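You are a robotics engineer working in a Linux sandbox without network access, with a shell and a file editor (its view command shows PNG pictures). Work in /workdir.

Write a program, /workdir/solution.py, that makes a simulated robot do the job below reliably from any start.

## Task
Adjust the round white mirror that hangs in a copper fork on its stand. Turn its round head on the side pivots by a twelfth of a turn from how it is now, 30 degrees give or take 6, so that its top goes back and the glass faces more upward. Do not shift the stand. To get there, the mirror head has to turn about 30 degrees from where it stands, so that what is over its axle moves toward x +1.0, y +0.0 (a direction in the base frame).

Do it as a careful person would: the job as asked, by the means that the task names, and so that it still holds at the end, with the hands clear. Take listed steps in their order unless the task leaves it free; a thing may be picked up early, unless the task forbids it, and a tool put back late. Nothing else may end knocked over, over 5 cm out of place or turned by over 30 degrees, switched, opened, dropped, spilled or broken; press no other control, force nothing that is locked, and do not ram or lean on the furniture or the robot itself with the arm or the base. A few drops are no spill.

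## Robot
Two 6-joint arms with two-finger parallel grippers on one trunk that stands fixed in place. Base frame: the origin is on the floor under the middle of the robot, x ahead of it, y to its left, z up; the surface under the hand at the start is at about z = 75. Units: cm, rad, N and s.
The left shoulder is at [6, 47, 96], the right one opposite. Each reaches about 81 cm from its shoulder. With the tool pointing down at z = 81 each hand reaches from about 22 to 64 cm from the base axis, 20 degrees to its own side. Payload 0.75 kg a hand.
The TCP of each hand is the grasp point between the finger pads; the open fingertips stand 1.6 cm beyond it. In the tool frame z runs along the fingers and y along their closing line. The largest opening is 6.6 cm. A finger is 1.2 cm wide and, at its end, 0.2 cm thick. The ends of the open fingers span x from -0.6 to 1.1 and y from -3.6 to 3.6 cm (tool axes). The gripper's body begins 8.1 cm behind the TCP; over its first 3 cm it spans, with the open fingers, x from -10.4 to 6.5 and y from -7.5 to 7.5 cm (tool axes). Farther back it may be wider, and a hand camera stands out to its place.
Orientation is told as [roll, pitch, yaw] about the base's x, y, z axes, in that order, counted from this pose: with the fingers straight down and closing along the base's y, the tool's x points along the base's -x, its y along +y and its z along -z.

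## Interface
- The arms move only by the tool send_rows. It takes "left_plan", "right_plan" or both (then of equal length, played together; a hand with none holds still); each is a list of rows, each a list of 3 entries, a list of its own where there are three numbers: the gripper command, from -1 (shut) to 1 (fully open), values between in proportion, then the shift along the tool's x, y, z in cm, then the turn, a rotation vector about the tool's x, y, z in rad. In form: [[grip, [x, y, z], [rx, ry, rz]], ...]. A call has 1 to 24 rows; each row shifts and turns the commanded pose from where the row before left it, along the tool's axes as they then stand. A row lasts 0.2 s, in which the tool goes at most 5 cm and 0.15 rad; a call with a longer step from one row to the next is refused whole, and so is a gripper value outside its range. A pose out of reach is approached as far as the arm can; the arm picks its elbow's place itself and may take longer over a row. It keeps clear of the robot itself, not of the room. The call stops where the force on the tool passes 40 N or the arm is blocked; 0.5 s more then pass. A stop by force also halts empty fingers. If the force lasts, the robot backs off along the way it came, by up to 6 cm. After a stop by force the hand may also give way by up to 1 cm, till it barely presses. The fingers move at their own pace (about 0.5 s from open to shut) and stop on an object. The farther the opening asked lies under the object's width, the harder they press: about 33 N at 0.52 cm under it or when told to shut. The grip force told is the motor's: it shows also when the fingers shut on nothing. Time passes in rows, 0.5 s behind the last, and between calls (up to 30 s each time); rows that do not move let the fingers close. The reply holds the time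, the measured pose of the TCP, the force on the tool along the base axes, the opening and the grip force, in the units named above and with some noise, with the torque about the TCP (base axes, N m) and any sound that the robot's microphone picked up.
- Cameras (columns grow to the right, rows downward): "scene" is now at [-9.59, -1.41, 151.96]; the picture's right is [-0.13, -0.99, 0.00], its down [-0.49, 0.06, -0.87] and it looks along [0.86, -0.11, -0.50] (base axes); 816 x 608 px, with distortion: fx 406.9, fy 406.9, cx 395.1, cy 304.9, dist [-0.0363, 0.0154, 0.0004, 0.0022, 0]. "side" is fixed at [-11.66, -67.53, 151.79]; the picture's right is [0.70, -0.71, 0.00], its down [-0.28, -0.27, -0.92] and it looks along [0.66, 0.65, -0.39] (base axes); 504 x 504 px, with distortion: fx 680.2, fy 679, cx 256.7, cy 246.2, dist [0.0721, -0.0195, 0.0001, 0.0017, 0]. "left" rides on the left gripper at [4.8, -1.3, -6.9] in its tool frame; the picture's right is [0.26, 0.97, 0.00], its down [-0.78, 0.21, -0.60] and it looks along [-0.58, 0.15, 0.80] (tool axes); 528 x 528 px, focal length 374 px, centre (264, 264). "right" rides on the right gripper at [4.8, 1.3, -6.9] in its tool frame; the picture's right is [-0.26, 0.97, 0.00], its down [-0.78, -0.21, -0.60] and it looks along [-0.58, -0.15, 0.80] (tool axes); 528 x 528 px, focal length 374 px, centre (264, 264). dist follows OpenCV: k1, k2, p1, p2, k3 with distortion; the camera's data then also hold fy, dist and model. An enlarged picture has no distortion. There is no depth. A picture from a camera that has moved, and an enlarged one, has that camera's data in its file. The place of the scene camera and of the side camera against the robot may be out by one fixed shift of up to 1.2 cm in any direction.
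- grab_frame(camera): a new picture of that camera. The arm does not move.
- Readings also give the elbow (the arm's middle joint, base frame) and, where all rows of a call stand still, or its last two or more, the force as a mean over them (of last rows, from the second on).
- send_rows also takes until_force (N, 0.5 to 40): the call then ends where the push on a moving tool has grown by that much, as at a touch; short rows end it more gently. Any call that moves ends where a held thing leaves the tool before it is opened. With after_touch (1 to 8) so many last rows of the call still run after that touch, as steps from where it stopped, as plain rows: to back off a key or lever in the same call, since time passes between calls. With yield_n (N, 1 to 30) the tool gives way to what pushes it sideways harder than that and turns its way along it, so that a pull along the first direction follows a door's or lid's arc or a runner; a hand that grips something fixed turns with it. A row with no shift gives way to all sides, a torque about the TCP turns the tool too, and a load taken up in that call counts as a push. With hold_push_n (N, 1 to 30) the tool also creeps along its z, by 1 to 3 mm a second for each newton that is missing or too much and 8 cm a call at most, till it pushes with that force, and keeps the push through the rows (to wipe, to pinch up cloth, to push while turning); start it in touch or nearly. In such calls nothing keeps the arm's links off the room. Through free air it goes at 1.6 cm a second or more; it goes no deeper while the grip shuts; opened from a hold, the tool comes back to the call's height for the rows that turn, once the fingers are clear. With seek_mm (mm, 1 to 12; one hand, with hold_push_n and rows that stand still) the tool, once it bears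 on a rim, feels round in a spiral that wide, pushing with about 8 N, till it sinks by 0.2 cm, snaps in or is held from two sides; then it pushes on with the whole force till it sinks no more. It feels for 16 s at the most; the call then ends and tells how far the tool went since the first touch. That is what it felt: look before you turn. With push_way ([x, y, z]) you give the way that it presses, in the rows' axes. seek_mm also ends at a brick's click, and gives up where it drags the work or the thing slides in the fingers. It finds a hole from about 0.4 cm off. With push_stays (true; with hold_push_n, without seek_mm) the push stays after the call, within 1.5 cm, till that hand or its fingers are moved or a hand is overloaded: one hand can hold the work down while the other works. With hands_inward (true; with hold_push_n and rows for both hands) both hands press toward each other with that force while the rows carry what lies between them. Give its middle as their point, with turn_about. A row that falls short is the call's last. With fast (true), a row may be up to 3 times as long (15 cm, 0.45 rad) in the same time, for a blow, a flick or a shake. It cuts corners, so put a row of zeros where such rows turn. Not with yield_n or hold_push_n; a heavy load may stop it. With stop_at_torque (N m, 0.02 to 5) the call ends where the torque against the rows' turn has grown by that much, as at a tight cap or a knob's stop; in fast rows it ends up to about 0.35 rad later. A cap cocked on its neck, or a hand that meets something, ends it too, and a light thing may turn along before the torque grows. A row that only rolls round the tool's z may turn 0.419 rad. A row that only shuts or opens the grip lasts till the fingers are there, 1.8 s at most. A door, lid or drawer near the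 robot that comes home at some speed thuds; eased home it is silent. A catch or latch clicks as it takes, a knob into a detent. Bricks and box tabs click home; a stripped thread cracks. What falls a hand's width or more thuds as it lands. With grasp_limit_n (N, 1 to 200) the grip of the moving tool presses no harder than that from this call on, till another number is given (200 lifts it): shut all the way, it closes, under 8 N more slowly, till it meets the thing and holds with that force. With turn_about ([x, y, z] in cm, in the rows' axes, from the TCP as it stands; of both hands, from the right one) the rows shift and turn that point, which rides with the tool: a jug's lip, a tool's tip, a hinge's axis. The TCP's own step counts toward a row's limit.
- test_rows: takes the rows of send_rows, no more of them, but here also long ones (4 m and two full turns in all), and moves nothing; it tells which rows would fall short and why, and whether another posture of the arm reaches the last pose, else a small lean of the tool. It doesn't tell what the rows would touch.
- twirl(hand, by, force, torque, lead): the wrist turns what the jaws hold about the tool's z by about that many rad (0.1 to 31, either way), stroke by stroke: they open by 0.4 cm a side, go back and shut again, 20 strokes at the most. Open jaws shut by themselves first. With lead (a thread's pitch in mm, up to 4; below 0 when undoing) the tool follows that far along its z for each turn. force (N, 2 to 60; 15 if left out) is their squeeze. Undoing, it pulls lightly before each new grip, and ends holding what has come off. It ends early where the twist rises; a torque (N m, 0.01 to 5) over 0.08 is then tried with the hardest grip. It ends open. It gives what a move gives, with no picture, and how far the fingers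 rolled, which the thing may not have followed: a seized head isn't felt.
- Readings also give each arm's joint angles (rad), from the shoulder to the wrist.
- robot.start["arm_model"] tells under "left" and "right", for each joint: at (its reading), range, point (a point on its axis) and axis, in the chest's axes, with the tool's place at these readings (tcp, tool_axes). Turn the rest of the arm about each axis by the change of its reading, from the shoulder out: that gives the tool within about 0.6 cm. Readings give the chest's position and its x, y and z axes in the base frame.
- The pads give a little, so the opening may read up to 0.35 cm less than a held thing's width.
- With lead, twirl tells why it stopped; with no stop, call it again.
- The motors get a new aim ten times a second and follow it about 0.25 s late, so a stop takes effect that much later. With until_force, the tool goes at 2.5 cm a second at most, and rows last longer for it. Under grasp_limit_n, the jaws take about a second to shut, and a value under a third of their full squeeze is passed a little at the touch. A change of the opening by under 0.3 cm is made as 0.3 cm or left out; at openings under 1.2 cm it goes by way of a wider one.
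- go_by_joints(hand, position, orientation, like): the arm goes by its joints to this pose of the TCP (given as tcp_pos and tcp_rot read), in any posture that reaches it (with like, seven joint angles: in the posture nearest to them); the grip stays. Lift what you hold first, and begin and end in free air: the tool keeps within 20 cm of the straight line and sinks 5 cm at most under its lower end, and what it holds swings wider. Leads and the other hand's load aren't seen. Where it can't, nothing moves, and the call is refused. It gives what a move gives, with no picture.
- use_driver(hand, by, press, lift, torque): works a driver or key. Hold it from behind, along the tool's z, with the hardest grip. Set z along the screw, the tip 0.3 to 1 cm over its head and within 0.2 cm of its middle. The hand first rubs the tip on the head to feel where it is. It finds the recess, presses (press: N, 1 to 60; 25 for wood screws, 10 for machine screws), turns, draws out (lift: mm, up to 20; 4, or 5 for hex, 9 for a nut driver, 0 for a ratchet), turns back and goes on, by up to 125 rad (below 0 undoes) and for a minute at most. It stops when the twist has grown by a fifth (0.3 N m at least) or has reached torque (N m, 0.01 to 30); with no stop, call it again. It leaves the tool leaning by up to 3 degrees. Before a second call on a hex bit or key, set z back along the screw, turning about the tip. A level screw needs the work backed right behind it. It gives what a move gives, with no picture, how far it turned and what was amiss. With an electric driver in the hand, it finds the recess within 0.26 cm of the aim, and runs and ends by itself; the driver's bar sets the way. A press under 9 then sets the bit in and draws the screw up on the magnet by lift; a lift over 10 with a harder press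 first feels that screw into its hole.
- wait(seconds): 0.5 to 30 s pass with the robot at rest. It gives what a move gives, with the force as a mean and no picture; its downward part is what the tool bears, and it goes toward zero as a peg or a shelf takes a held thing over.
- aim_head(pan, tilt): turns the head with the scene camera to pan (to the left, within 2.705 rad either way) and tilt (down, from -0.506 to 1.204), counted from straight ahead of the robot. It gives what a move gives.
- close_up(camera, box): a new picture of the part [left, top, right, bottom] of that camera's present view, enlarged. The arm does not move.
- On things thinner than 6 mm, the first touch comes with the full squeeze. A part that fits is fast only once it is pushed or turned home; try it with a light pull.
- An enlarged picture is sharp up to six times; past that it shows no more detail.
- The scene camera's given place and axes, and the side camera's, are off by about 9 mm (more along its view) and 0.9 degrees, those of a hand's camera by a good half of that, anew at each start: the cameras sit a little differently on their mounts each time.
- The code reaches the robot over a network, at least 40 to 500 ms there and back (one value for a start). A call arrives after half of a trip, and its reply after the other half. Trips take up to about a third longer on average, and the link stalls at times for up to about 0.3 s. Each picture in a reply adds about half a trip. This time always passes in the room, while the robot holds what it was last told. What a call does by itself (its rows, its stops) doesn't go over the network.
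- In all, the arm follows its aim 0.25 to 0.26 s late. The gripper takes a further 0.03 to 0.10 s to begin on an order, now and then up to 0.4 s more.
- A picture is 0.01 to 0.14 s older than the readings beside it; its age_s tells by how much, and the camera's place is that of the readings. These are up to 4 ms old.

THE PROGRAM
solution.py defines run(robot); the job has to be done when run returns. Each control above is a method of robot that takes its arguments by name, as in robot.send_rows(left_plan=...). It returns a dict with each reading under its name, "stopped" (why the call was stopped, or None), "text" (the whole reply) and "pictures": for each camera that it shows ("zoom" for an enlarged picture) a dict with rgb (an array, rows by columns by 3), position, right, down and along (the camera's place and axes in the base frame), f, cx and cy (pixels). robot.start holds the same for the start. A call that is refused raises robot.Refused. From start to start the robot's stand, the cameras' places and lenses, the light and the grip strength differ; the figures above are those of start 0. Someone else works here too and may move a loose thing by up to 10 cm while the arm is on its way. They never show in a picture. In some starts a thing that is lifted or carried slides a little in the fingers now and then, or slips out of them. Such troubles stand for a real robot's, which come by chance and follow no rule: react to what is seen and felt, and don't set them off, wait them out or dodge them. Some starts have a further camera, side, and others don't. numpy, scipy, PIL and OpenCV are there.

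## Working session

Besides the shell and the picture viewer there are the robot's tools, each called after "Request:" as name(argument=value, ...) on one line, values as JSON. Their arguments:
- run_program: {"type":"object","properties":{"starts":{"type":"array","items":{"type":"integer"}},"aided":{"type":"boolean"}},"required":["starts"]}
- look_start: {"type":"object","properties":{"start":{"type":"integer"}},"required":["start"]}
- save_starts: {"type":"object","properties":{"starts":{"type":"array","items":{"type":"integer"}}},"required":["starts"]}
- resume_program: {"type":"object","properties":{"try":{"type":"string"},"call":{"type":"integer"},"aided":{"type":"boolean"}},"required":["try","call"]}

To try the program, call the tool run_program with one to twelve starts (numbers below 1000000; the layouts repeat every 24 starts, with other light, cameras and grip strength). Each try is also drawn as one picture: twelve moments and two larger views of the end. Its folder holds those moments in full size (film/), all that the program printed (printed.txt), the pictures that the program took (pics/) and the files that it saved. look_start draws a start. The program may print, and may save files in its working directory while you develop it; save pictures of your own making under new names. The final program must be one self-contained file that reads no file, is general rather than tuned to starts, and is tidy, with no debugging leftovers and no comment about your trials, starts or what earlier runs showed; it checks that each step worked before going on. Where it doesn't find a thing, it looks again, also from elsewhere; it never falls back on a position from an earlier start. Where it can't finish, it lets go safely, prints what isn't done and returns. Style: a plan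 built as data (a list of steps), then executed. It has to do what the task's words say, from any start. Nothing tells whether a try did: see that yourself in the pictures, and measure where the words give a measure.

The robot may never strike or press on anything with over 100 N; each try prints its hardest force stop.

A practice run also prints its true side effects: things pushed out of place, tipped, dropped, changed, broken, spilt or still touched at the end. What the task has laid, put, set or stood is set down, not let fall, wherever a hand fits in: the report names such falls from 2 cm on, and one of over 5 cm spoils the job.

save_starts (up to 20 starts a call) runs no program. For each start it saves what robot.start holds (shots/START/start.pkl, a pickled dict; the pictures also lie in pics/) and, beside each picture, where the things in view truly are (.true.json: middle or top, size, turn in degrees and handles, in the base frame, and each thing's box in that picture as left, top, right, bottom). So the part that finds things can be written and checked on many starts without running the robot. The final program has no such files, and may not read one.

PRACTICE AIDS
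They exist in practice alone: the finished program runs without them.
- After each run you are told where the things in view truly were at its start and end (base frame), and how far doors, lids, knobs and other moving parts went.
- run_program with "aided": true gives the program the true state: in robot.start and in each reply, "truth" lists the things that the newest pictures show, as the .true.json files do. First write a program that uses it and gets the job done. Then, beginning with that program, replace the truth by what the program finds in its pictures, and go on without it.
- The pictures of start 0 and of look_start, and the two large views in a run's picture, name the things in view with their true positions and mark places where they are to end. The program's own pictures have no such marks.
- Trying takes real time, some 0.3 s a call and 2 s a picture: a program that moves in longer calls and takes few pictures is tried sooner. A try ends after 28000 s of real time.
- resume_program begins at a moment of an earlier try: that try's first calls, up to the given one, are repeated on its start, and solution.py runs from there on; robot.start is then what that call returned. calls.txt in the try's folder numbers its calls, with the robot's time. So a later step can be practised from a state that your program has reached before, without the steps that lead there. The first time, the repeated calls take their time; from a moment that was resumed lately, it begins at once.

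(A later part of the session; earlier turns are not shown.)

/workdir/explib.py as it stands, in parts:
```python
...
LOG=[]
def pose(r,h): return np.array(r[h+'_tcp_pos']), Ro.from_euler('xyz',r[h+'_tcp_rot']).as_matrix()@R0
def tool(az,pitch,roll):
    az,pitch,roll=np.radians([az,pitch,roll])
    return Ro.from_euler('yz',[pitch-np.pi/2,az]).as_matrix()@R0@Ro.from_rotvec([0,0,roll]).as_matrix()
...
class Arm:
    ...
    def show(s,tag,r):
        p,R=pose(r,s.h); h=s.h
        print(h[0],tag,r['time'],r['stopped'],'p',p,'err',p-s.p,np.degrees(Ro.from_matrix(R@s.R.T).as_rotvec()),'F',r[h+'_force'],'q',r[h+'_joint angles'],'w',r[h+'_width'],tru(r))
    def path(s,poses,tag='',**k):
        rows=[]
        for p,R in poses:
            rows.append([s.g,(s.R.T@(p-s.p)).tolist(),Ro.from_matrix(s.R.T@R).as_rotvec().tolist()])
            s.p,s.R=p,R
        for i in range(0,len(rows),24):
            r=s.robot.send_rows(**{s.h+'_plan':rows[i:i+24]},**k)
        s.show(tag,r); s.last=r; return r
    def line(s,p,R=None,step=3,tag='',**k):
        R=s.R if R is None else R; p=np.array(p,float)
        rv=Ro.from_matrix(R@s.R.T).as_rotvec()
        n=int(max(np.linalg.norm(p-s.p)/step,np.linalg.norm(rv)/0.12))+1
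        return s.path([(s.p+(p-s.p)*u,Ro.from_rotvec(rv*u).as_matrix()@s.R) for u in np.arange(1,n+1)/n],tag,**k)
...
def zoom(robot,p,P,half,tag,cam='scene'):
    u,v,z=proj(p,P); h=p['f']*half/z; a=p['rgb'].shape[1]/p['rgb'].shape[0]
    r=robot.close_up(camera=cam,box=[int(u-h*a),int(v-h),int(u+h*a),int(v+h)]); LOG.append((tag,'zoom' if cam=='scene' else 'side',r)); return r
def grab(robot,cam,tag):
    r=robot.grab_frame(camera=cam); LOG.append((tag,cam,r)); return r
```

Request:
run_program(starts=[0], aided=true)

```text
start 0: the program crashed; ended at 37 s after 30 calls; force stops 0; side effects: mirror is still touched; mirror head is still touched; picture: runs/006_start0/film.png
truly, at the start (base frame, cm): mirror head middle [51.2, -5.0, 96.0], turned to 0.0 degrees (shut 0.0, open 50.0); lid middle [55.0, 68.5, 87.7], turned -78.0 degrees
truly, at the end (base frame, cm): mirror head middle [53.0, -5.4, 96.2], turned to 0.4 degrees (shut 0.0, open 50.0); mirror light button middle [47.2, -5.9, 77.1], slid to -0.0 (shut 0.0, open 0.2); lighted mirror middle [51.5, -5.6, 86.0], turned -87.0 degrees; lighted mirror cord middle [56.4, 5.0, 76.2]; lighted mirror plug middle [65.0, 10.0, 77.1], turned -88.0 degrees; powder compact middle [55.0, 22.0, 75.6], turned -98.0 degrees; powder compact lid middle [60.6, 21.2, 79.9], turned to 110.0 degrees (shut 0.0, open 125.0); swatch tile middle [52.0, 36.0, 75.3], turned -86.0 degrees; stained powder puff middle [68.1, -39.3, 77.9]; lipstick middle [65.0, 36.0, 78.3], turned -89.0 degrees; oval makeup sponge middle [85.4, -23.6, 85.5]; lipstick cap middle [65.0, 36.0, 80.1], turned -89.0 degrees; teardrop makeup sponge middle [85.7, -20.8, 77.6]; powder puff middle [68.2, -40.5, 77.8]; powder puff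 middle [68.8, -41.2, 77.9]
truly, parts that move: mirror head turns from 0 (shut) to 50 (open) degrees: 0 at the start, 0 to 0.4 on the way, 0.4 at the end; mirror light button slides from 0 (shut) to 2 (open) mm: -0 at the start, -0 to -0 on the way, -0 at the end; powder compact lid turns from 0 (shut) to 125 (open) degrees: 110 at the start, 110 to 110 on the way, 110 at the end; locking flap turns from 0 (shut) to 100 (open) degrees: -0 at the start, -0 to -0 on the way, -0 at the end
 p [46.1  -1.43 77.96] err [ 0.48 -0.4  -1.97] [-0.75 -1.71  0.02] F [-6.3, 7.8, 18.0] q [0.983, 0.86, 0.0, 1.414, -1.278, 0.349, -0.773] w 0.0 head 0.0 [51.9, -5.6, 96.0] stand [50.7, -5.7, 85.8] yaw -88.0 tilt 0
r push16 32.2 None p [ 50.58  -5.75 104.29] err [-0.81  0.55 -0.39] [-0.67  0.06  1.16] F [-18.2, -9.7, -0.7] q [0.611, 0.335, 0.0, 1.614, 1.532, 0.424, 1.436] w 0.0 head 0.0 [51.9, -5.7, 96.0] stand [50.7, -5.7, 85.8] yaw -88.0 tilt 0
l     32.2 None p [46.13 -1.45 77.95] err [ 0.51 -0.42 -1.98] [-0.7  -1.81  0.02] F [-6.3, 7.6, 19.2] q [0.983, 0.862, 0.0, 1.414, -1.283, 0.349, -0.77] w 0.0 head 0.0 [51.9, -5.7, 96.0] stand [50.7, -5.7, 85.8] yaw -88.0 tilt 0
r push24 34.5 None p [ 51.13  -5.29 104.31] err [-1.31  1.01 -0.17] [-0.57 -0.    1.85] F [-22.0, -8.4, 0.5] q [0.607, 0.361, 0.0, 1.574, 1.501, 0.438, 1.468] w 0.0 head 0.2 [52.4, -5.6, 96.1] stand [51.1, -5.7, 85.8] yaw -87.0 tilt 1
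l     34.5 None p [46.37 -1.5  78.07] err [ 0.75 -0.47 -1.86] [-1.02 -2.16  0.04] F [-3.9, 4.8, 18.7] q [0.981, 0.864, 0.0, 1.41, -1.302, 0.347, -0.75] w 0.0 head 0.2 [52.4, -5.6, 96.1] stand [51.1, -5.7, 85.8] yaw -87.0 tilt 1
r push30 35.8 None p [ 51.77  -5.03 104.31] err [-1.44  1.27  0.08] [-0.35 -0.19  2.2 ] F [-23.3, -8.7, 2.7] q [0.602, 0.382, 0.0, 1.543, 1.491, 0.45, 1.475] w 0.0 head 0.3 [52.9, -5.4, 96.1] stand [51.4, -5.6, 85.9] yaw -87.0 tilt 2
l     35.8 None p [46.57 -1.5  78.22] err [ 0.95 -0.47 -1.71] [-1.28 -2.41  0.12] F [-2.9, 6.0, 20.0] q [0.977, 0.864, 0.0, 1.407, -1.307, 0.347, -0.747] w 0.0 head 0.3 [52.9, -5.4, 96.1] stand [51.4, -5.6, 85.9] yaw -87.0 tilt 2
Traceback (most recent call last):
  File "solution.py", line 64, in run
    grab(robot,'left','done'); zoom(robot,s['pictures']['side'],C-[0,0,7],20,'done','side')
                               ~~~~^^^^^^^^^^^^^^^^^^^^^^^^^^^^^^^^^^^^^^^^^^^^^^^^^^^^^^^^
  File "solution.py", line 38, in zoom
    r=robot.close_up(camera=cam,box=[int(u-h*a),int(v-h),int(u+h*a),int(v+h)]); LOG.append((tag,'zoom' if cam=='scene' else 'side',r)); return r
Refused: 524 is not a number from 0 to 504
```

```bash
cd /workdir; cut -c1-260 runs/006_start0/printed.txt; cat > sheet2.py <<'E'
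import glob,cv2,numpy as np,sys,os
run,kinds,out=sys.argv[1:4]; cols=int(sys.argv[4]) if len(sys.argv)>4 else 3
W=int(sys.argv[5]) if len(sys.argv)>5 else 1500//cols
Z=[]
for f in sorted(glob.glob(f'/workdir/runs/{run}/pics/*.png')):
    b=os.path.basename(f)[:-4]
    if b.startswith('000') or b[4:] not in kinds.split(','): continue
    im=cv2.imread(f)
    im=cv2.resize(im,(W,int(W*im.shape[0]/im.shape[1])),interpolation=cv2.INTER_AREA)
    im=(255*(im/255.)**0.7).astype(np.uint8)
    cv2.putText(im,b,(5,18),0,0.6,(0,255,255),1); Z.append(im)
H=max(z.shape[0] for z in Z); Z=[np.pad(z,((0,H-z.shape[0]),(0,0),(0,0))) for z in Z]
Z+=[Z[0]*0]*(-len(Z)%cols)
cv2.imwrite(out,np.vstack([np.hstack(Z[i:i+cols]) for i in range(0,len(Z),cols)]))
E
python3 sheet2.py 006_start0 zoom /tmp/z.png 3;python3 sheet2.py 006_start0 left,right /tmp/h.png 4 400
```

```text
l far 8.6 None p [37.59  4.11 89.92] err [-0.07  0.55 -0.2 ] [ 0.9  -0.12  0.38] F [-6.6, 10.4, 3.4] q [1.08, 0.379, 0.0, 1.817, -1.028, 0.468, -0.965] w 6.61 head 0.0 [51.2, -5.0, 96.0] stand [50.0, -5.0, 85.8] yaw -90.0 tilt 0
l near 10.9 None p [41.82  1.58 82.97] err [-0.13  0.49 -0.2 ] [ 1.08 -0.16  0.07] F [-7.7, 10.1, 5.8] q [1.025, 0.63, 0.0, 1.649, -1.183, 0.389, -0.84] w 6.61 head 0.0 [51.2, -5.0, 96.0] stand [50.0, -5.0, 85.8] yaw -90.0 tilt 0
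l over 13.2 None p [45.34 -0.6  79.54] err [-0.28  0.43 -0.39] [ 1.03 -0.06  0.18] F [-8.8, 11.8, 5.8] q [0.986, 0.801, 0.0, 1.449, -1.103, 0.374, -0.949] w 0.0 head 0.0 [51.2, -5.0, 96.0] stand [50.0, -5.0, 85.8] yaw -90.0 tilt 0
l press 17.6 None p [45.99 -1.27 77.96] err [ 0.37 -0.24 -1.97] [-0.42 -1.61  0.17] F [-9.0, 10.7, 18.6] q [0.984, 0.857, 0.0, 1.421, -1.272, 0.351, -0.778] w 0.0 head 0.0 [51.8, -5.5, 96.0] stand [50.6, -5.6, 85.8] yaw -88.0 tilt 0
time: 17.6
left_tcp_pos: [45.99, -1.27, 77.96]
left_tcp_rot: [0.637, 0.546, -2.696]
left_force: [-9.0, 10.7, 18.6]
left_mean force: [-9.13, 11.08, 15.32]
left_still pressing with: 15
left_torque: [0.2, -0.14, 0.35]
left_width: 0.0
left_gripper_force: 25.8
left_joint angles: [0.984, 0.857, 0.0, 1.421, -1.272, 0.351, -0.778]
left_elbow: [20.7, 24.9, 111.19]
right_tcp_pos: [30.02, -46.94, 115.8]
right_tcp_rot: [0.002, 0.009, -0.002]
right_force: [-0.8, -0.4, -0.9]
right_mean force: [-0.39, -0.25, -0.35]
right_torque: [0.07, -0.1, 0.0]
right_width: 6.61
right_gripper_force: 0.0
right_joint angles: [0.002, -0.335, 0.0, 1.583, 0.002, 1.902, 0.003]
right_elbow: [1.8, -47.01, 126.31]
left joints allow a turn about the tool's z of: [2.269, -3.84]
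chest position: [-0.02, 0.02, 96.0]
chest axes: [[1.0, 0.0, 0.0003], [0.0, 1.0, -0.0001], [-0.0003, 0.0001, 1.0]]
head pan, tilt: [-0.08, 0.799]
r far 23.1 None p [ 41.75 -14.49 109.94] err [ 0.   -0.05  0.37] [-0.42 -0.55  0.2 ] F [2.4, 0.0, 7.8] q [0.553, -0.112, 0.0, 2.011, 1.44, 0.466, 1.52] w 6.61 head 0.0 [51.8, -5.6, 96.0] stand [50.6, -5.7, 85.8] yaw -88.0 tilt 0
r near 26.6 None p [ 47.32  -6.49 104.22] err [-0.13 -0.19 -0.43] [-0.63  0.25  0.21] F [-10.1, -10.6, 0.3] q [0.649, 0.239, 0.0, 1.759, 1.672, 0.375, 1.311] w 0.0 head 0.0 [51.9, -5.6, 96.0] stand [50.7, -5.7, 85.8] yaw -88.0 tilt 0
r push0 29.2 None p [ 49.01  -6.29 104.23] err [-0.24  0.01 -0.42] [-0.79  0.08  0.14] F [-14.2, -9.5, -0.4] q [0.63, 0.283, 0.0, 1.695, 1.609, 0.389, 1.367] w 0.0 head 0.0 [51.9, -5.6, 96.0] stand [50.7, -5.7, 85.8] yaw -88.0 tilt 0
l     29.2 None p [46.09 -1.43 77.96] err [ 0.47 -0.4  -1.97] [-0.75 -1.71  0.02] F [-7.6, 8.0, 18.7] q [0.983, 0.86, 0.0, 1.414, -1.278, 0.349, -0.773] w 0.0 head 0.0 [51.9, -5.6, 96.0] stand [50.7, -5.7, 85.8] yaw -88.0 tilt 0
r push8 30.7 None p [ 50.1   -6.26 104.25] err [-0.22  0.04 -0.49] [-0.77  0.12  0.07] F [-14.0, -8.0, 0.2] q [0.614, 0.311, 0.0, 1.653, 1.567, 0.403, 1.408] w 0.0 head 0.0 [51.9, -5.6, 96.0] stand [50.7, -5.7, 85.8] yaw -88.0 tilt 0
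l     30.7 None p [46.1  -1.43 77.96] err [ 0.48 -0.4  -1.97] [-0.75 -1.71  0.02] F [-6.3, 7.8, 18.0] q [0.983, 0.86, 0.0, 1.414, -1.278, 0.349, -0.773] w 0.0 head 0.0 [51.9, -5.6, 96.0] stand [50.7, -5.7, 85.8] yaw -88.0 tilt 0
r push16 32.2 None p [ 50.58  -5.75 104.29] err [-0.81  0.55 -0.39] [-0.67  0.06  1.16] F [-18.2, -9.7, -0.7] q [0.611, 0.335, 0.0, 1.614, 1.532, 0.424, 1.436] w 0.0 head 0.0 [51.9, -5.7, 96.0] stand [50.7, -5.7, 85.8] yaw -88.0 tilt 0
l     32.2 None p [46.13 -1.45 77.95] err [ 0.51 -0.42 -1.98] [-0.7  -1.81  0.02] F [-6.3, 7.6, 19.2] q [0.983, 0.862, 0.0, 1.414, -1.283, 0.349, -0.77] w 0.0 head 0.0 [51.9, -5.7, 96.0] stand [50.7, -5.7, 85.8] yaw -88.0 tilt 0
r push24 34.5 None p [ 51.13  -5.29 104.31] err [-1.31  1.01 -0.17] [-0.57 -0.    1.85] F [-22.0, -8.4, 0.5] q [0.607, 0.361, 0.0, 1.574, 1.501, 0.438, 1.468] w 0.0 head 0.2 [52.4, -5.6, 96.1] stand [51.1, -5.7, 85.8] yaw -87.0 tilt 1
l     34.5 None p [46.37 -1.5  78.07] err [ 0.75 -0.47 -1.86] [-1.02 -2.16  0.04] F [-3.9, 4.8, 18.7] q [0.981, 0.864, 0.0, 1.41, -1.302, 0.347, -0.75] w 0.0 head 0.2 [52.4, -5.6, 96.1] stand [51.1, -5.7, 85.8] yaw -87.0 tilt 1
r push30 35.8 None p [ 51.77  -5.03 104.31] err [-1.44  1.27  0.08] [-0.35 -0.19  2.2 ] F [-23.3, -8.7, 2.7] q [0.602, 0.382, 0.0, 1.543, 1.491, 0.45, 1.475] w 0.0 head 0.3 [52.9, -5.4, 96.1] stand [51.4, -5.6, 85.9] yaw -87.0 tilt 2
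l     35.8 None p [46.57 -1.5  78.22] err [ 0.95 -0.47 -1.71] [-1.28 -2.41  0.12] F [-2.9, 6.0, 20.0] q [0.977, 0.864, 0.0, 1.407, -1.307, 0.347, -0.747] w 0.0 head 0.3 [52.9, -5.4, 96.1] stand [51.4, -5.6, 85.9] yaw -87.0 tilt 2
Traceback (most recent call last):
  File "solution.py", line 64, in run
    grab(robot,'left','done'); zoom(robot,s['pictures']['side'],C-[0,0,7],20,'done','side')
                               ~~~~^^^^^^^^^^^^^^^^^^^^^^^^^^^^^^^^^^^^^^^^^^^^^^^^^^^^^^^^
  File "solution.py", line 38, in zoom
    r=robot.close_up(camera=cam,box=[int(u-h*a),int(v-h),int(u+h*a),int(v+h)]); LOG.append((tag,'zoom' if cam=='scene' else 'side',r)); return r
Refused: 524 is not a number from 0 to 504
```

View /tmp/z.png

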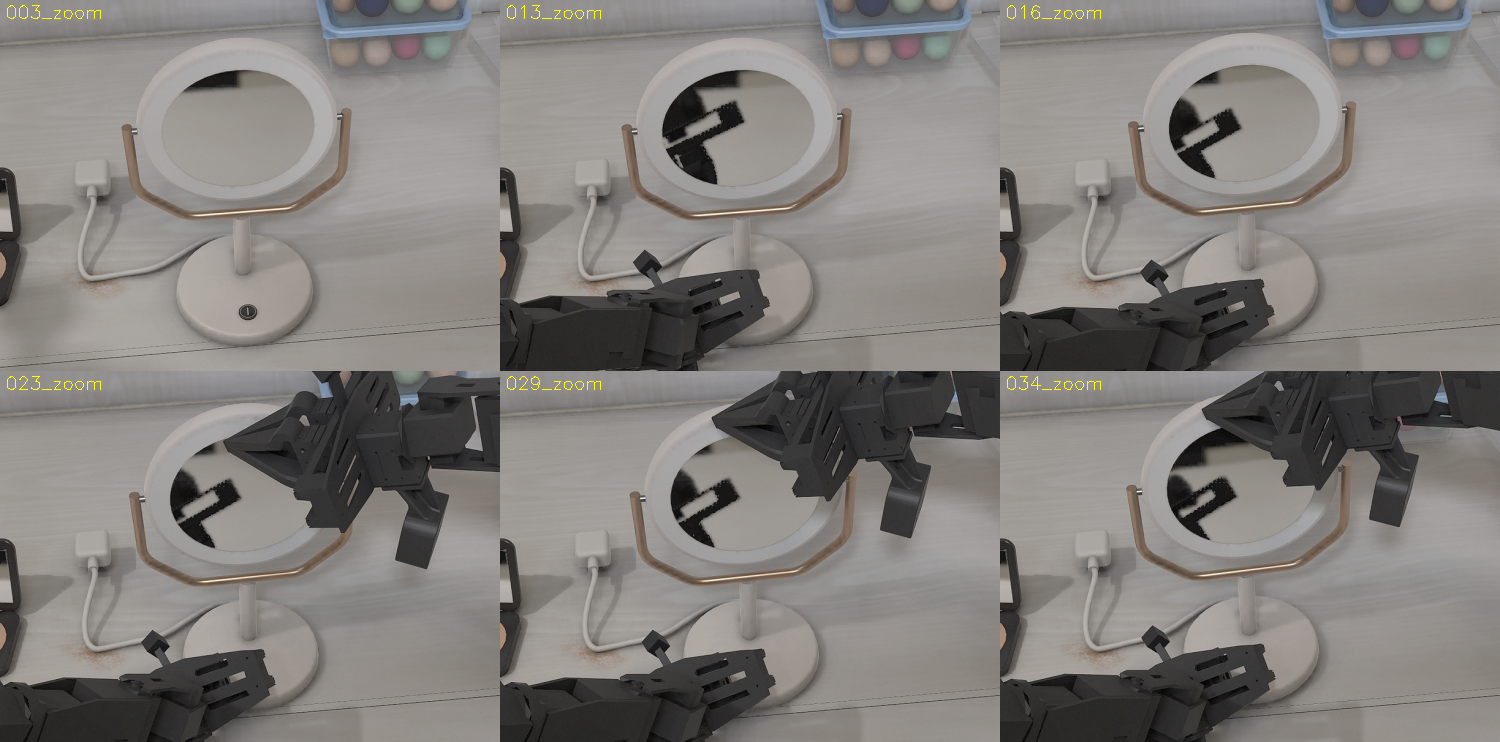

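View /tmp/h.png

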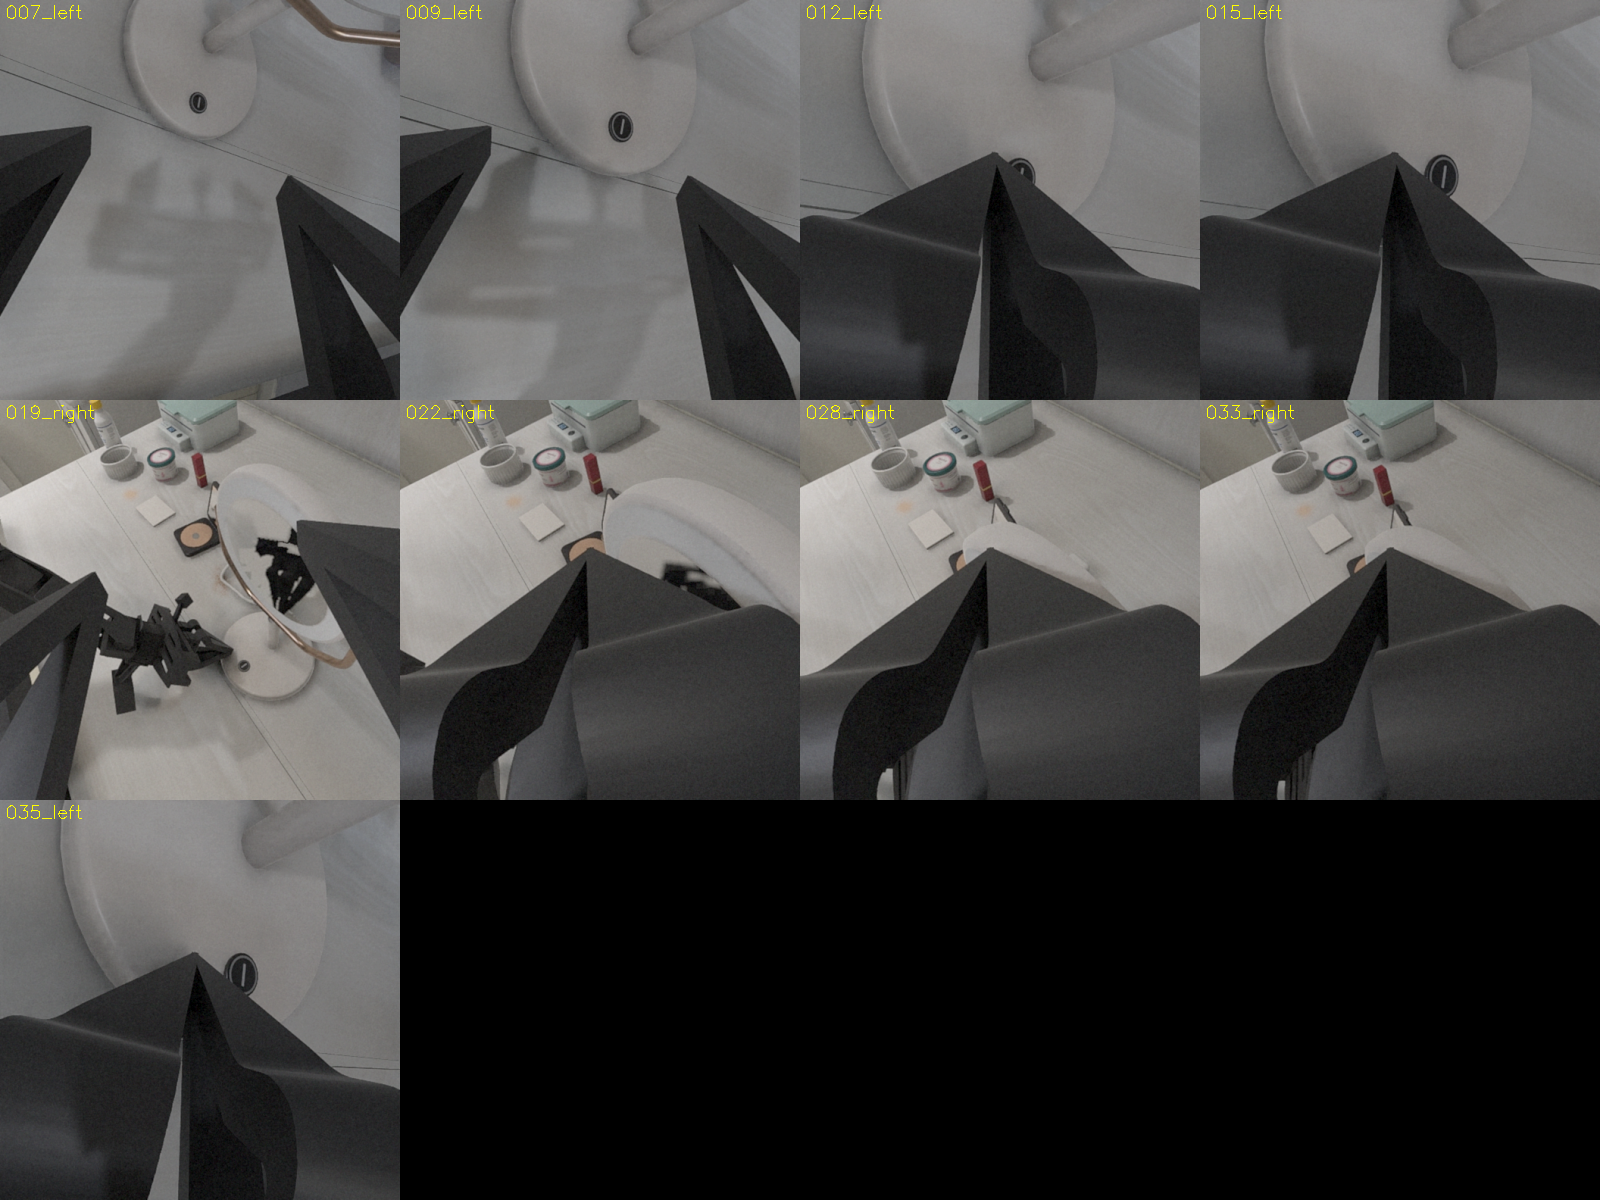

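```bash
cd /workdir; python3 - <<'E'
s=open('explib.py').read()
s=s.replace("box=[int(u-h*a),int(v-h),int(u+h*a),int(v+h)]","box=[max(0,int(u-h*a)),max(0,int(v-h)),min(p['rgb'].shape[1],int(u+h*a)),min(p['rgb'].shape[0],int(v+h))]")
s=s.replace("s.show(tag,r); s.last=r; return r","s.show(tag,r); s.last=r; DATA.append((s.h,tag,s.p.copy(),s.R.copy(),{k:v for k,v in r.items() if k not in('pictures','text')})); return r")
s=s.replace("LOG=[]","LOG=[]; DATA=[]")
s=s.replace(",'q',r[h+'_joint angles']",",'T',r[h+'_torque']")
open('explib.py','w').write(s)
E
cat > body.py <<'E'
def head(r): return [t for t in r['truth'] if t['name']=='mirror head'][0]
def run(robot):
    s=robot.start
    C=np.array(head(s)['centre'])
    L,A=Arm(robot,'left'),Arm(robot,'right')
    robot.aim_head(pan=-0.08,tilt=0.8)
    p=robot.grab_frame(camera='scene')['pictures']['scene']
    T=tool(-30,46,135); tip=C+[-4.6,3.4,-19.2]; z=T[:,2]
    L.line(tip-14.6*z+[0,0,3],T,tag='far'); grab(robot,'left','far')
    L.g=-1
    L.line(tip-1.6*z+[0,-.4,2.0],T,step=1,tag='over')
    h=tip-[6,47,0]; h[2]=0; h/=np.linalg.norm(h)
    L.line(L.p+[0,0,-1.5],step=.4,tag='touch')
    way=np.array([0,0,-1])-0.45*h; way/=np.linalg.norm(way)
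    r=robot.send_rows(left_plan=[[-1,[0,0,0],[0,0,0]]]*20,hold_push_n=30,push_way=(T.T@way).tolist(),push_stays=True)
    L.show('press',r)
    grab(robot,'left','press')
    C=np.array(head(r)['centre'])
    T=tool(50,20,180); z=T[:,2]; tip=C+[-1,0,7.4]
    A.line(tip-11.6*z+[-3,0,2],T,tag='far'); grab(robot,'right','far')
    A.g=-1
    A.line(tip-1.6*z+[-2,0,0.5],T,step=1,tag='near')
    r=A.line(tip-1.6*z+[0,0,0.5],T,step=.3,tag='near')
    for i in range(16):
        e=A.p-pose(r,'right')[0]
        dy=(tip-1.6*z)[1]-pose(r,'right')[0][1]
        r=A.line(A.p+[0.6,np.clip(dy-0.2,-.6,.3),0],step=0.2,tag=f'push{i}')
        t={t['name']:t for t in r['truth']}
        if head(r)['now']>28 or t['lighted mirror']['tilt']>=2: break
    L.show('   ',r)
    zoom(robot,p,C-[0,0,7],17,'done'); grab(robot,'left','done'); grab(robot,'right','done')
    pickle.dump(LOG,open('log.pkl','wb')); pickle.dump((s['arm_model'],DATA),open('data.pkl','wb'))
E
cat explib.py body.py > solution.py
```

```text
(no output)
```

Request:
run_program(starts=[0,1,2], aided=true)

```text
start 0: the program ran to its end; ended at 51 s after 32 calls; force stops 1, the hardest at 41 N; side effects: none; picture: runs/007_start0/film.png
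truly, at the start (base frame, cm): mirror head middle [51.2, -5.0, 96.0], turned to 0.0 degrees (shut 0.0, open 50.0); lid middle [55.0, 68.5, 87.7], turned -78.0 degrees
truly, at the end (base frame, cm): mirror head middle [51.2, -5.0, 96.0], turned to 0.0 degrees (shut 0.0, open 50.0); mirror light button middle [46.0, -5.1, 76.8], slid to -0.0 (shut 0.0, open 0.2); lighted mirror middle [50.0, -5.1, 85.8], turned -90.0 degrees; lighted mirror cord middle [56.0, 5.5, 76.2]; lighted mirror plug middle [65.0, 10.0, 77.1], turned -90.0 degrees; powder compact middle [55.0, 22.0, 75.6], turned -98.0 degrees; powder compact lid middle [60.6, 21.2, 79.9], turned to 110.0 degrees (shut 0.0, open 125.0); swatch tile middle [52.0, 36.0, 75.3], turned -86.0 degrees; stained powder puff middle [68.1, -39.3, 77.9]; powder puff middle [68.2, -40.5, 77.8]; lipstick middle [65.0, 36.0, 78.3], turned -89.0 degrees; lipstick cap middle [65.0, 36.0, 80.1], turned -89.0 degrees; powder puff middle [68.8, -41.2, 77.9]; powder puff middle [69.0, -42.0, 78.0]; powder puff middle [68.7, -43.8, 77.7]; teardrop makeup sponge middle [85.7, -20.8, 77.6]
truly, parts that move: mirror head turns from 0 (shut) to 50 (open) degrees: 0 at the start, 0 to 0 on the way, 0 at the end; mirror light button slides from 0 (shut) to 2 (open) mm: -0 at the start, -0 to -0 on the way, -0 at the end; powder compact lid turns from 0 (shut) to 125 (open) degrees: 110 at the start, 110 to 110 on the way, 110 at the end
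h5 34.9 None p [ 30.36 -39.09 100.26] err [-22.47 -34.74  -4.19] [-71.72 -32.51 101.55] F [6.1, 0.3, 5.4] T [-0.18, 0.28, 0.09] w 0.0 head 0.0 [51.2, -5.0, 96.0] stand [50.0, -5.1, 85.8] yaw -90.0 tilt 0
r push6 36.4 None p [ 30.1  -38.71  99.72] err [-23.33 -34.66  -4.73] [-71.71 -32.59 101.64] F [5.9, -0.2, 6.2] T [-0.2, 0.26, 0.11] w 0.0 head 0.0 [51.2, -5.0, 96.0] stand [50.0, -5.1, 85.8] yaw -90.0 tilt 0
r push7 37.9 None p [ 29.97 -38.32  99.24] err [-24.06 -34.57  -5.21] [-71.74 -32.66 101.58] F [5.1, 0.1, 6.1] T [-0.18, 0.27, 0.1] w 0.0 head 0.0 [51.2, -5.0, 96.0] stand [50.0, -5.1, 85.8] yaw -90.0 tilt 0
r push8 39.5 None p [ 29.76 -37.95  98.78] err [-24.87 -34.5   -5.67] [-71.86 -32.71 101.53] F [4.0, 0.2, 6.4] T [-0.2, 0.27, 0.07] w 0.0 head 0.0 [51.2, -5.0, 96.0] stand [50.0, -5.1, 85.8] yaw -90.0 tilt 0
r push9 41.0 None p [ 29.6  -37.67  98.3 ] err [-25.63 -34.52  -6.15] [-71.98 -32.76 101.48] F [3.1, -0.8, 7.1] T [-0.18, 0.27, 0.11] w 0.0 head 0.0 [51.2, -5.0, 96.0] stand [50.0, -5.1, 85.8] yaw -90.0 tilt 0
r push10 42.5 None p [ 29.4  -37.26  97.83] err [-26.43 -34.41  -6.62] [-72.16 -32.96 101.3 ] F [1.6, -0.8, 7.0] T [-0.21, 0.28, 0.1] w 0.0 head 0.0 [51.2, -5.0, 96.0] stand [50.0, -5.1, 85.8] yaw -90.0 tilt 0
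r push11 44.1 None p [ 29.26 -36.92  97.38] err [-27.17 -34.37  -7.07] [-72.16 -32.96 101.3 ] F [2.0, -0.4, 6.8] T [-0.18, 0.26, 0.06] w 0.0 head 0.0 [51.2, -5.0, 96.0] stand [50.0, -5.1, 85.8] yaw -90.0 tilt 0
r push12 45.6 None p [ 29.07 -36.59  96.8 ] err [-27.96 -34.34  -7.65] [-72.04 -32.87 101.31] F [2.1, -0.5, 7.4] T [-0.2, 0.21, 0.07] w 0.0 head 0.0 [51.2, -5.0, 96.0] stand [50.0, -5.1, 85.8] yaw -90.0 tilt 0
r push13 47.1 None p [ 28.93 -36.12  96.25] err [-28.7  -34.17  -8.2 ] [-72.16 -32.96 101.3 ] F [2.2, -0.7, 7.0] T [-0.16, 0.25, 0.13] w 0.0 head 0.0 [51.2, -5.0, 96.0] stand [50.0, -5.1, 85.8] yaw -90.0 tilt 0
r push14 48.7 None p [ 28.73 -35.8   95.77] err [-29.5  -34.15  -8.68] [-72.16 -32.96 101.3 ] F [1.9, -0.9, 7.2] T [-0.2, 0.25, 0.14] w 0.0 head 0.0 [51.2, -5.0, 96.0] stand [50.0, -5.1, 85.8] yaw -90.0 tilt 0
r push15 50.2 None p [ 28.63 -35.47  95.24] err [-30.2  -34.12  -9.21] [-72.16 -32.96 101.3 ] F [2.4, -0.1, 6.3] T [-0.19, 0.27, 0.1] w 0.0 head 0.0 [51.2, -5.0, 96.0] stand [50.0, -5.1, 85.8] yaw -90.0 tilt 0
l     50.2 None p [45.52 -1.5  78.11] err [-0.12 -0.06 -0.34] [-6.21 -6.18 -0.67] F [-0.3, 0.8, 0.9] T [0.01, -0.01, 0.01] w 0.0 head 0.0 [51.2, -5.0, 96.0] stand [50.0, -5.1, 85.8] yaw -90.0 tilt 0

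start 1: the program ran to its end; ended at 54 s after 32 calls; force stops 1, the hardest at 47 N; side effects: mirror is still touched; picture: runs/007_start1/film.png
truly, at the start (base frame, cm): mirror head middle [46.2, -10.0, 96.0], turned to 0.0 degrees (shut 0.0, open 50.0); lid middle [50.0, 63.5, 87.7], turned -78.0 degrees; rinsing dish middle [47.5, 53.0, 77.3], turned -90.0 degrees; micellar water bottle middle [50.0, 63.5, 81.6], turned -78.0 degrees; lid middle [55.5, 41.5, 79.8], turned -70.0 degrees
truly, at the end (base frame, cm): mirror head middle [46.2, -10.0, 96.0], turned to 0.0 degrees (shut 0.0, open 50.0); mirror light button middle [41.0, -10.0, 76.8], slid to -0.0 (shut 0.0, open 0.2); lighted mirror middle [45.0, -10.1, 85.8], turned -90.0 degrees; lighted mirror cord middle [51.0, 0.5, 76.2]; lighted mirror plug middle [60.0, 5.0, 77.1], turned -90.0 degrees; powder compact middle [50.0, 17.0, 75.6], turned -98.0 degrees; powder compact lid middle [55.6, 16.2, 79.9], turned to 110.0 degrees (shut 0.0, open 125.0); locking flap middle [76.3, -31.8, 89.3], turned to -0.0 degrees (shut 0.0, open 100.0); swatch tile middle [47.0, 31.0, 75.3], turned -86.0 degrees; tub lid middle [82.8, -31.8, 90.4], turned -90.0 degrees; teardrop makeup sponge middle [80.4, -32.9, 85.4]; oval makeup sponge middle [85.2, -27.2, 86.2]; clip-lid sponge tub middle [82.6, -31.8, 86.5], turned -90.0 degrees; stained powder puff middle [63.1, -44.3, 77.9]; teardrop makeup sponge middle [80.7, -25.8, 77.6]; slim makeup sponge middle [84.4, -31.6, 86.2]
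truly, parts that move: mirror head turns from 0 (shut) to 50 (open) degrees: 0 at the start, 0 to 0 on the way, 0 at the end; mirror light button slides from 0 (shut) to 2 (open) mm: -0 at the start, -0 to -0 on the way, -0 at the end; powder compact lid turns from 0 (shut) to 125 (open) degrees: 110 at the start, 110 to 110 on the way, 110 at the end; locking flap turns from 0 (shut) to 100 (open) degrees: -0 at the start, -0 to -0 on the way, -0 at the end
7.5 None p [ 45.52 -12.07 105.3 ] err [-2.31 -2.72  0.85] [-1.48 -0.12 -0.51] F [-11.9, -8.5, 0.9] T [-0.21, 0.01, -0.39] w 0.0 head 0.0 [46.2, -10.0, 96.0] stand [45.0, -10.1, 85.8] yaw -90.0 tilt 0
r push6 39.1 None p [ 46.09 -11.76 105.16] err [-2.34 -2.71  0.71] [-1.45 -0.09 -0.51] F [-12.4, -8.8, 0.0] T [-0.15, 0.09, -0.36] w 0.0 head 0.0 [46.2, -10.0, 96.0] stand [45.0, -10.1, 85.8] yaw -90.0 tilt 0
r push7 40.6 None p [ 46.64 -11.44 105.25] err [-2.39 -2.69  0.8 ] [-1.34 -0.13 -0.52] F [-11.7, -8.8, 0.4] T [-0.07, 0.04, -0.26] w 0.0 head 0.0 [46.2, -10.0, 96.0] stand [45.0, -10.1, 85.8] yaw -90.0 tilt 0
r push8 42.1 None p [ 47.32 -11.41 105.34] err [-2.31 -2.75  0.89] [-1.51 -0.07 -0.51] F [-13.2, -8.6, -0.1] T [-0.12, 0.01, -0.4] w 0.0 head 0.0 [46.2, -10.0, 96.0] stand [45.0, -10.1, 85.8] yaw -90.0 tilt 0
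r push9 43.6 None p [ 47.98 -11.37 105.35] err [-2.25 -2.76  0.9 ] [-1.5  -0.06 -0.51] F [-13.1, -7.7, -0.3] T [-0.14, 0.05, -0.43] w 0.0 head 0.0 [46.2, -10.0, 96.0] stand [45.0, -10.1, 85.8] yaw -90.0 tilt 0
r push10 45.2 None p [ 48.49 -11.36 105.3 ] err [-2.34 -2.77  0.85] [-1.47 -0.03 -0.41] F [-11.4, -7.2, 2.5] T [-0.29, -0.07, -0.37] w 0.0 head 0.0 [46.2, -10.0, 96.0] stand [45.0, -10.1, 85.8] yaw -90.0 tilt 0
r push11 46.7 None p [ 49.11 -11.35 105.3 ] err [-2.32 -2.77  0.85] [-1.47 -0.03 -0.41] F [-13.2, -7.3, 0.8] T [-0.16, 0.02, -0.38] w 0.0 head 0.0 [46.2, -10.0, 96.0] stand [45.0, -10.1, 85.8] yaw -90.0 tilt 0
r push12 48.2 None p [ 49.76 -11.3  105.24] err [-2.27 -2.72  0.79] [-1.44  0.03 -0.53] F [-14.3, -8.0, -0.1] T [-0.14, -0.02, -0.4] w 0.0 head 0.0 [46.2, -10.0, 96.0] stand [45.0, -10.1, 85.8] yaw -90.0 tilt 0
r push13 49.7 None p [ 50.35 -11.32 105.28] err [-2.28 -2.69  0.83] [-1.43 -0.06 -0.52] F [-13.6, -7.8, 0.3] T [-0.1, -0.01, -0.42] w 0.0 head 0.0 [46.2, -10.0, 96.0] stand [45.0, -10.1, 85.8] yaw -90.0 tilt 0
r push14 51.2 None p [ 50.82 -11.37 105.18] err [-2.41 -2.71  0.73] [-1.48  0.06 -0.53] F [-13.4, -7.3, 2.1] T [-0.26, -0.1, -0.36] w 0.0 head 0.0 [46.2, -10.0, 96.0] stand [45.0, -10.1, 85.8] yaw -90.0 tilt 0
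r push15 52.7 None p [ 51.52 -11.27 105.24] err [-2.31 -2.62  0.79] [-1.47 -0.02 -0.52] F [-13.8, -8.2, 0.4] T [-0.08, -0.01, -0.45] w 0.0 head 0.0 [46.2, -10.0, 96.0] stand [45.0, -10.1, 85.8] yaw -90.0 tilt 0
l     52.7 None p [40.28 -6.35 77.34] err [-0.36  0.09 -1.11] [-5.85 -5.75 -1.13] F [-1.2, 0.2, 0.4] T [0.0, 0.03, -0.01] w 0.0 head 0.0 [46.2, -10.0, 96.0] stand [45.0, -10.1, 85.8] yaw -90.0 tilt 0

start 2: the program ran to its end; ended at 35 s after 18 calls; force stops 1, the hardest at 40 N; side effects: mirror head is still touched; picture: runs/007_start2/film.png
truly, at the start (base frame, cm): mirror head middle [46.2, -5.0, 96.0], turned to 0.0 degrees (shut 0.0, open 50.0); lid middle [50.0, 68.5, 87.7], turned -78.0 degrees; lid middle [55.5, 46.5, 79.8], turned -70.0 degrees; rinsing dish middle [47.5, 58.0, 77.3], turned -90.0 degrees
truly, at the end (base frame, cm): mirror head middle [47.3, -5.8, 96.1], turned to 0.0 degrees (shut 0.0, open 50.0); mirror light button middle [41.5, -5.6, 77.1], slid to -0.0 (shut 0.0, open 0.2); lighted mirror middle [45.7, -5.8, 85.9], turned -92.0 degrees; lighted mirror cord middle [51.2, 4.7, 76.2]; lighted mirror plug middle [60.0, 10.0, 77.1], turned -86.0 degrees; powder compact middle [50.0, 22.0, 75.6], turned -98.0 degrees; powder compact lid middle [55.6, 21.2, 79.9], turned to 110.0 degrees (shut 0.0, open 125.0); swatch tile middle [47.0, 36.0, 75.3], turned -86.0 degrees; lipstick middle [60.0, 36.0, 78.3], turned -89.0 degrees; lipstick cap middle [60.0, 36.0, 80.1], turned -89.0 degrees; locking flap middle [76.3, -26.8, 89.3], turned to -0.0 degrees (shut 0.0, open 100.0); oval makeup sponge middle [80.4, -23.6, 85.5]; mini makeup sponge middle [81.5, -20.5, 84.9]; teardrop makeup sponge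 middle [80.7, -20.8, 77.6]; tub lid middle [82.8, -26.8, 90.4], turned -90.0 degrees; teardrop makeup sponge middle [80.4, -27.9, 85.4]
truly, parts that move: mirror head turns from 0 (shut) to 50 (open) degrees: 0 at the start, 0 to 0 on the way, 0 at the end; mirror light button slides from 0 (shut) to 2 (open) mm: -0 at the start, -0 to -0 on the way, -0 at the end; powder compact lid turns from 0 (shut) to 125 (open) degrees: 110 at the start, 110 to 110 on the way, 110 at the end; locking flap turns from 0 (shut) to 100 (open) degrees: -0 at the start, -0 to -0 on the way, -0 at the end
l far 8.6 None p [32.77  4.22 90.05] err [-0.05  0.75 -0.25] [ 0.84 -0.15  0.74] F [-5.4, 11.4, 2.7] T [0.14, 0.01, 0.37] w 6.6 head 0.0 [46.2, -5.0, 96.0] stand [45.0, -5.0, 85.8] yaw -90.0 tilt 0
l over 12.7 None p [40.55 -0.86 79.52] err [-0.09  0.58 -0.43] [0.75 0.05 0.23] F [-7.5, 13.1, 6.7] T [0.16, -0.08, 0.38] w 0.0 head 0.0 [46.2, -5.0, 96.0] stand [45.0, -5.0, 85.8] yaw -90.0 tilt 0
l touch 14.5 None p [40.59 -0.93 78.19] err [-0.05  0.51 -0.26] [ 0.89 -0.27 -0.06] F [-8.0, 13.0, 8.2] T [0.22, -0.09, 0.37] w 0.0 head 0.0 [46.2, -5.0, 96.0] stand [45.0, -5.0, 85.8] yaw -90.0 tilt 0
l press 18.5 stopped in row 16 (left hand): the force on the tool passed its limit at 40 N (the readings are from after the stop); the commanded pose is now the measured one p [40.47 -1.13 77.45] err [-0.17  0.31 -1.  ] [-4.71 -4.63 -0.2 ] F [0.6, 0.4, -1.6] T [0.04, -0.09, -0.01] w 0.0 head 0.0 [46.6, -5.8, 96.0] stand [45.4, -5.7, 85.8] yaw -92.0 tilt 0
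r far 24.0 None p [ 35.5  -14.38 109.72] err [-0.09 -0.23  0.35] [-0.12 -0.44  0.07] F [0.7, -3.4, 2.0] T [-0.01, 0.08, 0.26] w 6.6 head 0.0 [46.6, -5.8, 96.0] stand [45.4, -5.7, 85.8] yaw -92.0 tilt 0
r near 27.8 None p [ 42.4   -7.21 103.97] err [-0.23 -0.26 -0.48] [-0.9   0.15 -0.15] F [-7.4, -11.9, 0.6] T [-0.31, 0.11, -0.1] w 0.0 head 0.0 [46.6, -5.8, 96.0] stand [45.4, -5.7, 85.8] yaw -92.0 tilt 0
r near 30.0 None p [ 44.33  -7.13 103.97] err [-0.3  -0.18 -0.48] [-0.94  0.1  -0.08] F [-9.6, -10.2, 1.1] T [-0.25, 0.16, -0.23] w 0.0 head 0.0 [46.6, -5.8, 96.0] stand [45.4, -5.7, 85.8] yaw -92.0 tilt 0
r push0 31.7 None p [ 44.78  -6.93 104.05] err [-0.45  0.04 -0.4 ] [-0.8   0.27  0.34] F [-11.9, -10.7, 0.5] T [-0.07, 0.04, -0.1] w 0.0 head 0.0 [46.8, -5.7, 96.0] stand [45.5, -5.7, 85.8] yaw -92.0 tilt 0
r push1 33.3 None p [ 45.35  -7.09 104.09] err [-0.48  0.11 -0.36] [-0.87  0.17  0.19] F [-12.6, -9.6, 0.9] T [-0.21, 0.1, -0.24] w 0.0 head 0.0 [47.2, -5.8, 96.1] stand [45.7, -5.8, 85.9] yaw -92.0 tilt 2
l     33.3 None p [40.45 -1.23 77.56] err [-0.19  0.21 -0.89] [-4.8  -4.67 -0.2 ] F [-1.0, 2.3, -0.6] T [0.01, -0.06, -0.07] w 0.0 head 0.0 [47.2, -5.8, 96.1] stand [45.7, -5.8, 85.9] yaw -92.0 tilt 2
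```

```bash
cd /workdir; for n in 0 1; do head -8 runs/007_start$n/printed.txt | cut -c1-420; echo; done
```

```text
l far 8.2 None p [37.73  4.   90.09] err [-0.09  0.53 -0.21] [ 0.71 -0.22  0.54] F [-6.7, 10.5, 3.3] T [0.27, 0.03, 0.38] w 6.61 head 0.0 [51.2, -5.0, 96.0] stand [50.0, -5.0, 85.8] yaw -90.0 tilt 0
l over 12.0 None p [45.46 -1.03 79.51] err [-0.18  0.41 -0.44] [ 0.89 -0.01  0.05] F [-9.3, 12.0, 5.8] T [0.32, -0.12, 0.31] w 0.0 head 0.0 [51.2, -5.0, 96.0] stand [50.0, -5.0, 85.8] yaw -90.0 tilt 0
l touch 13.6 None p [45.48 -1.03 78.11] err [-0.16  0.41 -0.34] [ 0.89 -0.14  0.03] F [-7.1, 9.6, 7.6] T [0.32, -0.03, 0.38] w 0.0 head 0.0 [51.2, -5.0, 96.0] stand [50.0, -5.0, 85.8] yaw -90.0 tilt 0
l press 18.3 None p [45.49 -1.37 77.95] err [-0.15  0.07 -0.5 ] [-5.09 -5.39 -0.58] F [-0.7, 2.0, 35.5] T [-0.36, 0.05, -0.23] w 0.0 head 0.0 [51.2, -5.0, 96.0] stand [50.0, -5.1, 85.8] yaw -90.0 tilt 0
r far 20.1 stopped in row 4 (left hand): the force on the tool passed its limit at 41 N (the readings are from after the stop); the commanded pose is now the measured one p [ 31.06 -44.36 114.95] err [ -9.13 -31.01   5.58] [-70.37 -32.37 101.79] F [8.0, 0.7, 3.3] T [0.11, -0.27, -0.04] w 6.61 head 0.0 [51.2, -5.0, 96.0] stand [50.0, -5.1, 85.8] yaw -90.0 tilt 0
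r near 23.5 None p [ 31.57 -42.93 104.39] err [-15.66 -36.78  -0.06] [-71.45 -32.7  101.42] F [4.7, -1.2, 5.6] T [0.06, 0.32, 0.04] w 0.0 head 0.0 [51.2, -5.0, 96.0] stand [50.0, -5.1, 85.8] yaw -90.0 tilt 0
r near 25.7 None p [ 31.31 -41.2  103.44] err [-17.92 -35.05  -1.01] [-71.56 -32.83 101.47] F [3.8, -0.6, 6.8] T [-0.03, 0.3, 0.07] w 0.0 head 0.0 [51.2, -5.0, 96.0] stand [50.0, -5.1, 85.8] yaw -90.0 tilt 0
r push0 27.2 None p [ 31.15 -40.8  102.8 ] err [-18.68 -34.95  -1.65] [-71.5  -32.69 101.59] F [5.1, -0.2, 6.2] T [-0.05, 0.29, 0.03] w 0.0 head 0.0 [51.2, -5.0, 96.0] stand [50.0, -5.1, 85.8] yaw -90.0 tilt 0

l far 8.1 None p [32.86 -0.82 90.21] err [ 0.04  0.71 -0.09] [ 0.96 -0.17  0.28] F [-6.2, 13.2, 2.9] T [0.23, -0.08, 0.25] w 6.6 head 0.0 [46.2, -10.0, 96.0] stand [45.0, -10.0, 85.8] yaw -90.0 tilt 0
l over 11.8 None p [40.49 -6.04 79.53] err [-0.15  0.4  -0.42] [ 1.11 -0.16  0.2 ] F [-8.1, 14.3, 5.7] T [0.25, -0.12, 0.24] w 0.0 head 0.0 [46.2, -10.0, 96.0] stand [45.0, -10.0, 85.8] yaw -90.0 tilt 0
l touch 13.3 None p [40.6  -6.09 77.92] err [-0.04  0.35 -0.53] [ 1.18 -0.07  0.03] F [-6.9, 14.0, 6.7] T [0.27, 0.0, 0.27] w 0.0 head 0.0 [46.2, -10.0, 96.0] stand [45.0, -10.0, 85.8] yaw -90.0 tilt 0
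l press 18.1 None p [40.35 -6.28 77.3 ] err [-0.29  0.16 -1.15] [-4.61 -4.53 -0.8 ] F [0.5, -6.5, 30.5] T [0.01, -0.54, 0.51] w 0.0 head 0.0 [46.2, -10.0, 96.0] stand [45.0, -10.1, 85.8] yaw -90.0 tilt 0
r far 23.3 None p [ 35.25 -18.5  109.9 ] err [ 0.06 -0.15  0.53] [-0.62 -0.9   0.42] F [2.7, -0.8, 4.6] T [-0.08, 0.04, 0.3] w 6.6 head 0.0 [46.2, -10.0, 96.0] stand [45.0, -10.1, 85.8] yaw -90.0 tilt 0
r near 26.4 stopped in row 11 (left hand): the force on the tool passed its limit at 47 N (the readings are from after the stop); the commanded pose is now the measured one p [ 40.43 -13.17 104.66] err [-1.8  -2.02  0.21] [-1.47  0.72 -0.33] F [11.9, 11.5, -2.2] T [0.22, -0.06, 0.16] w 0.0 head 0.0 [46.2, -10.0, 96.0] stand [45.0, -10.1, 85.8] yaw -90.0 tilt 0
r near 28.5 None p [ 41.88 -13.78 105.3 ] err [-2.35 -2.63  0.85] [-1.45 -0.09 -0.63] F [-11.6, -7.8, -0.2] T [-0.21, 0.15, -0.36] w 0.0 head 0.0 [46.2, -10.0, 96.0] stand [45.0, -10.1, 85.8] yaw -90.0 tilt 0
r push0 30.0 None p [ 42.48 -13.46 105.31] err [-2.35 -2.61  0.86] [-1.45 -0.09 -0.57] F [-12.3, -7.6, 0.0] T [-0.19, 0.12, -0.31] w 0.0 head 0.0 [46.2, -10.0, 96.0] stand [45.0, -10.1, 85.8] yaw -90.0 tilt 0
```

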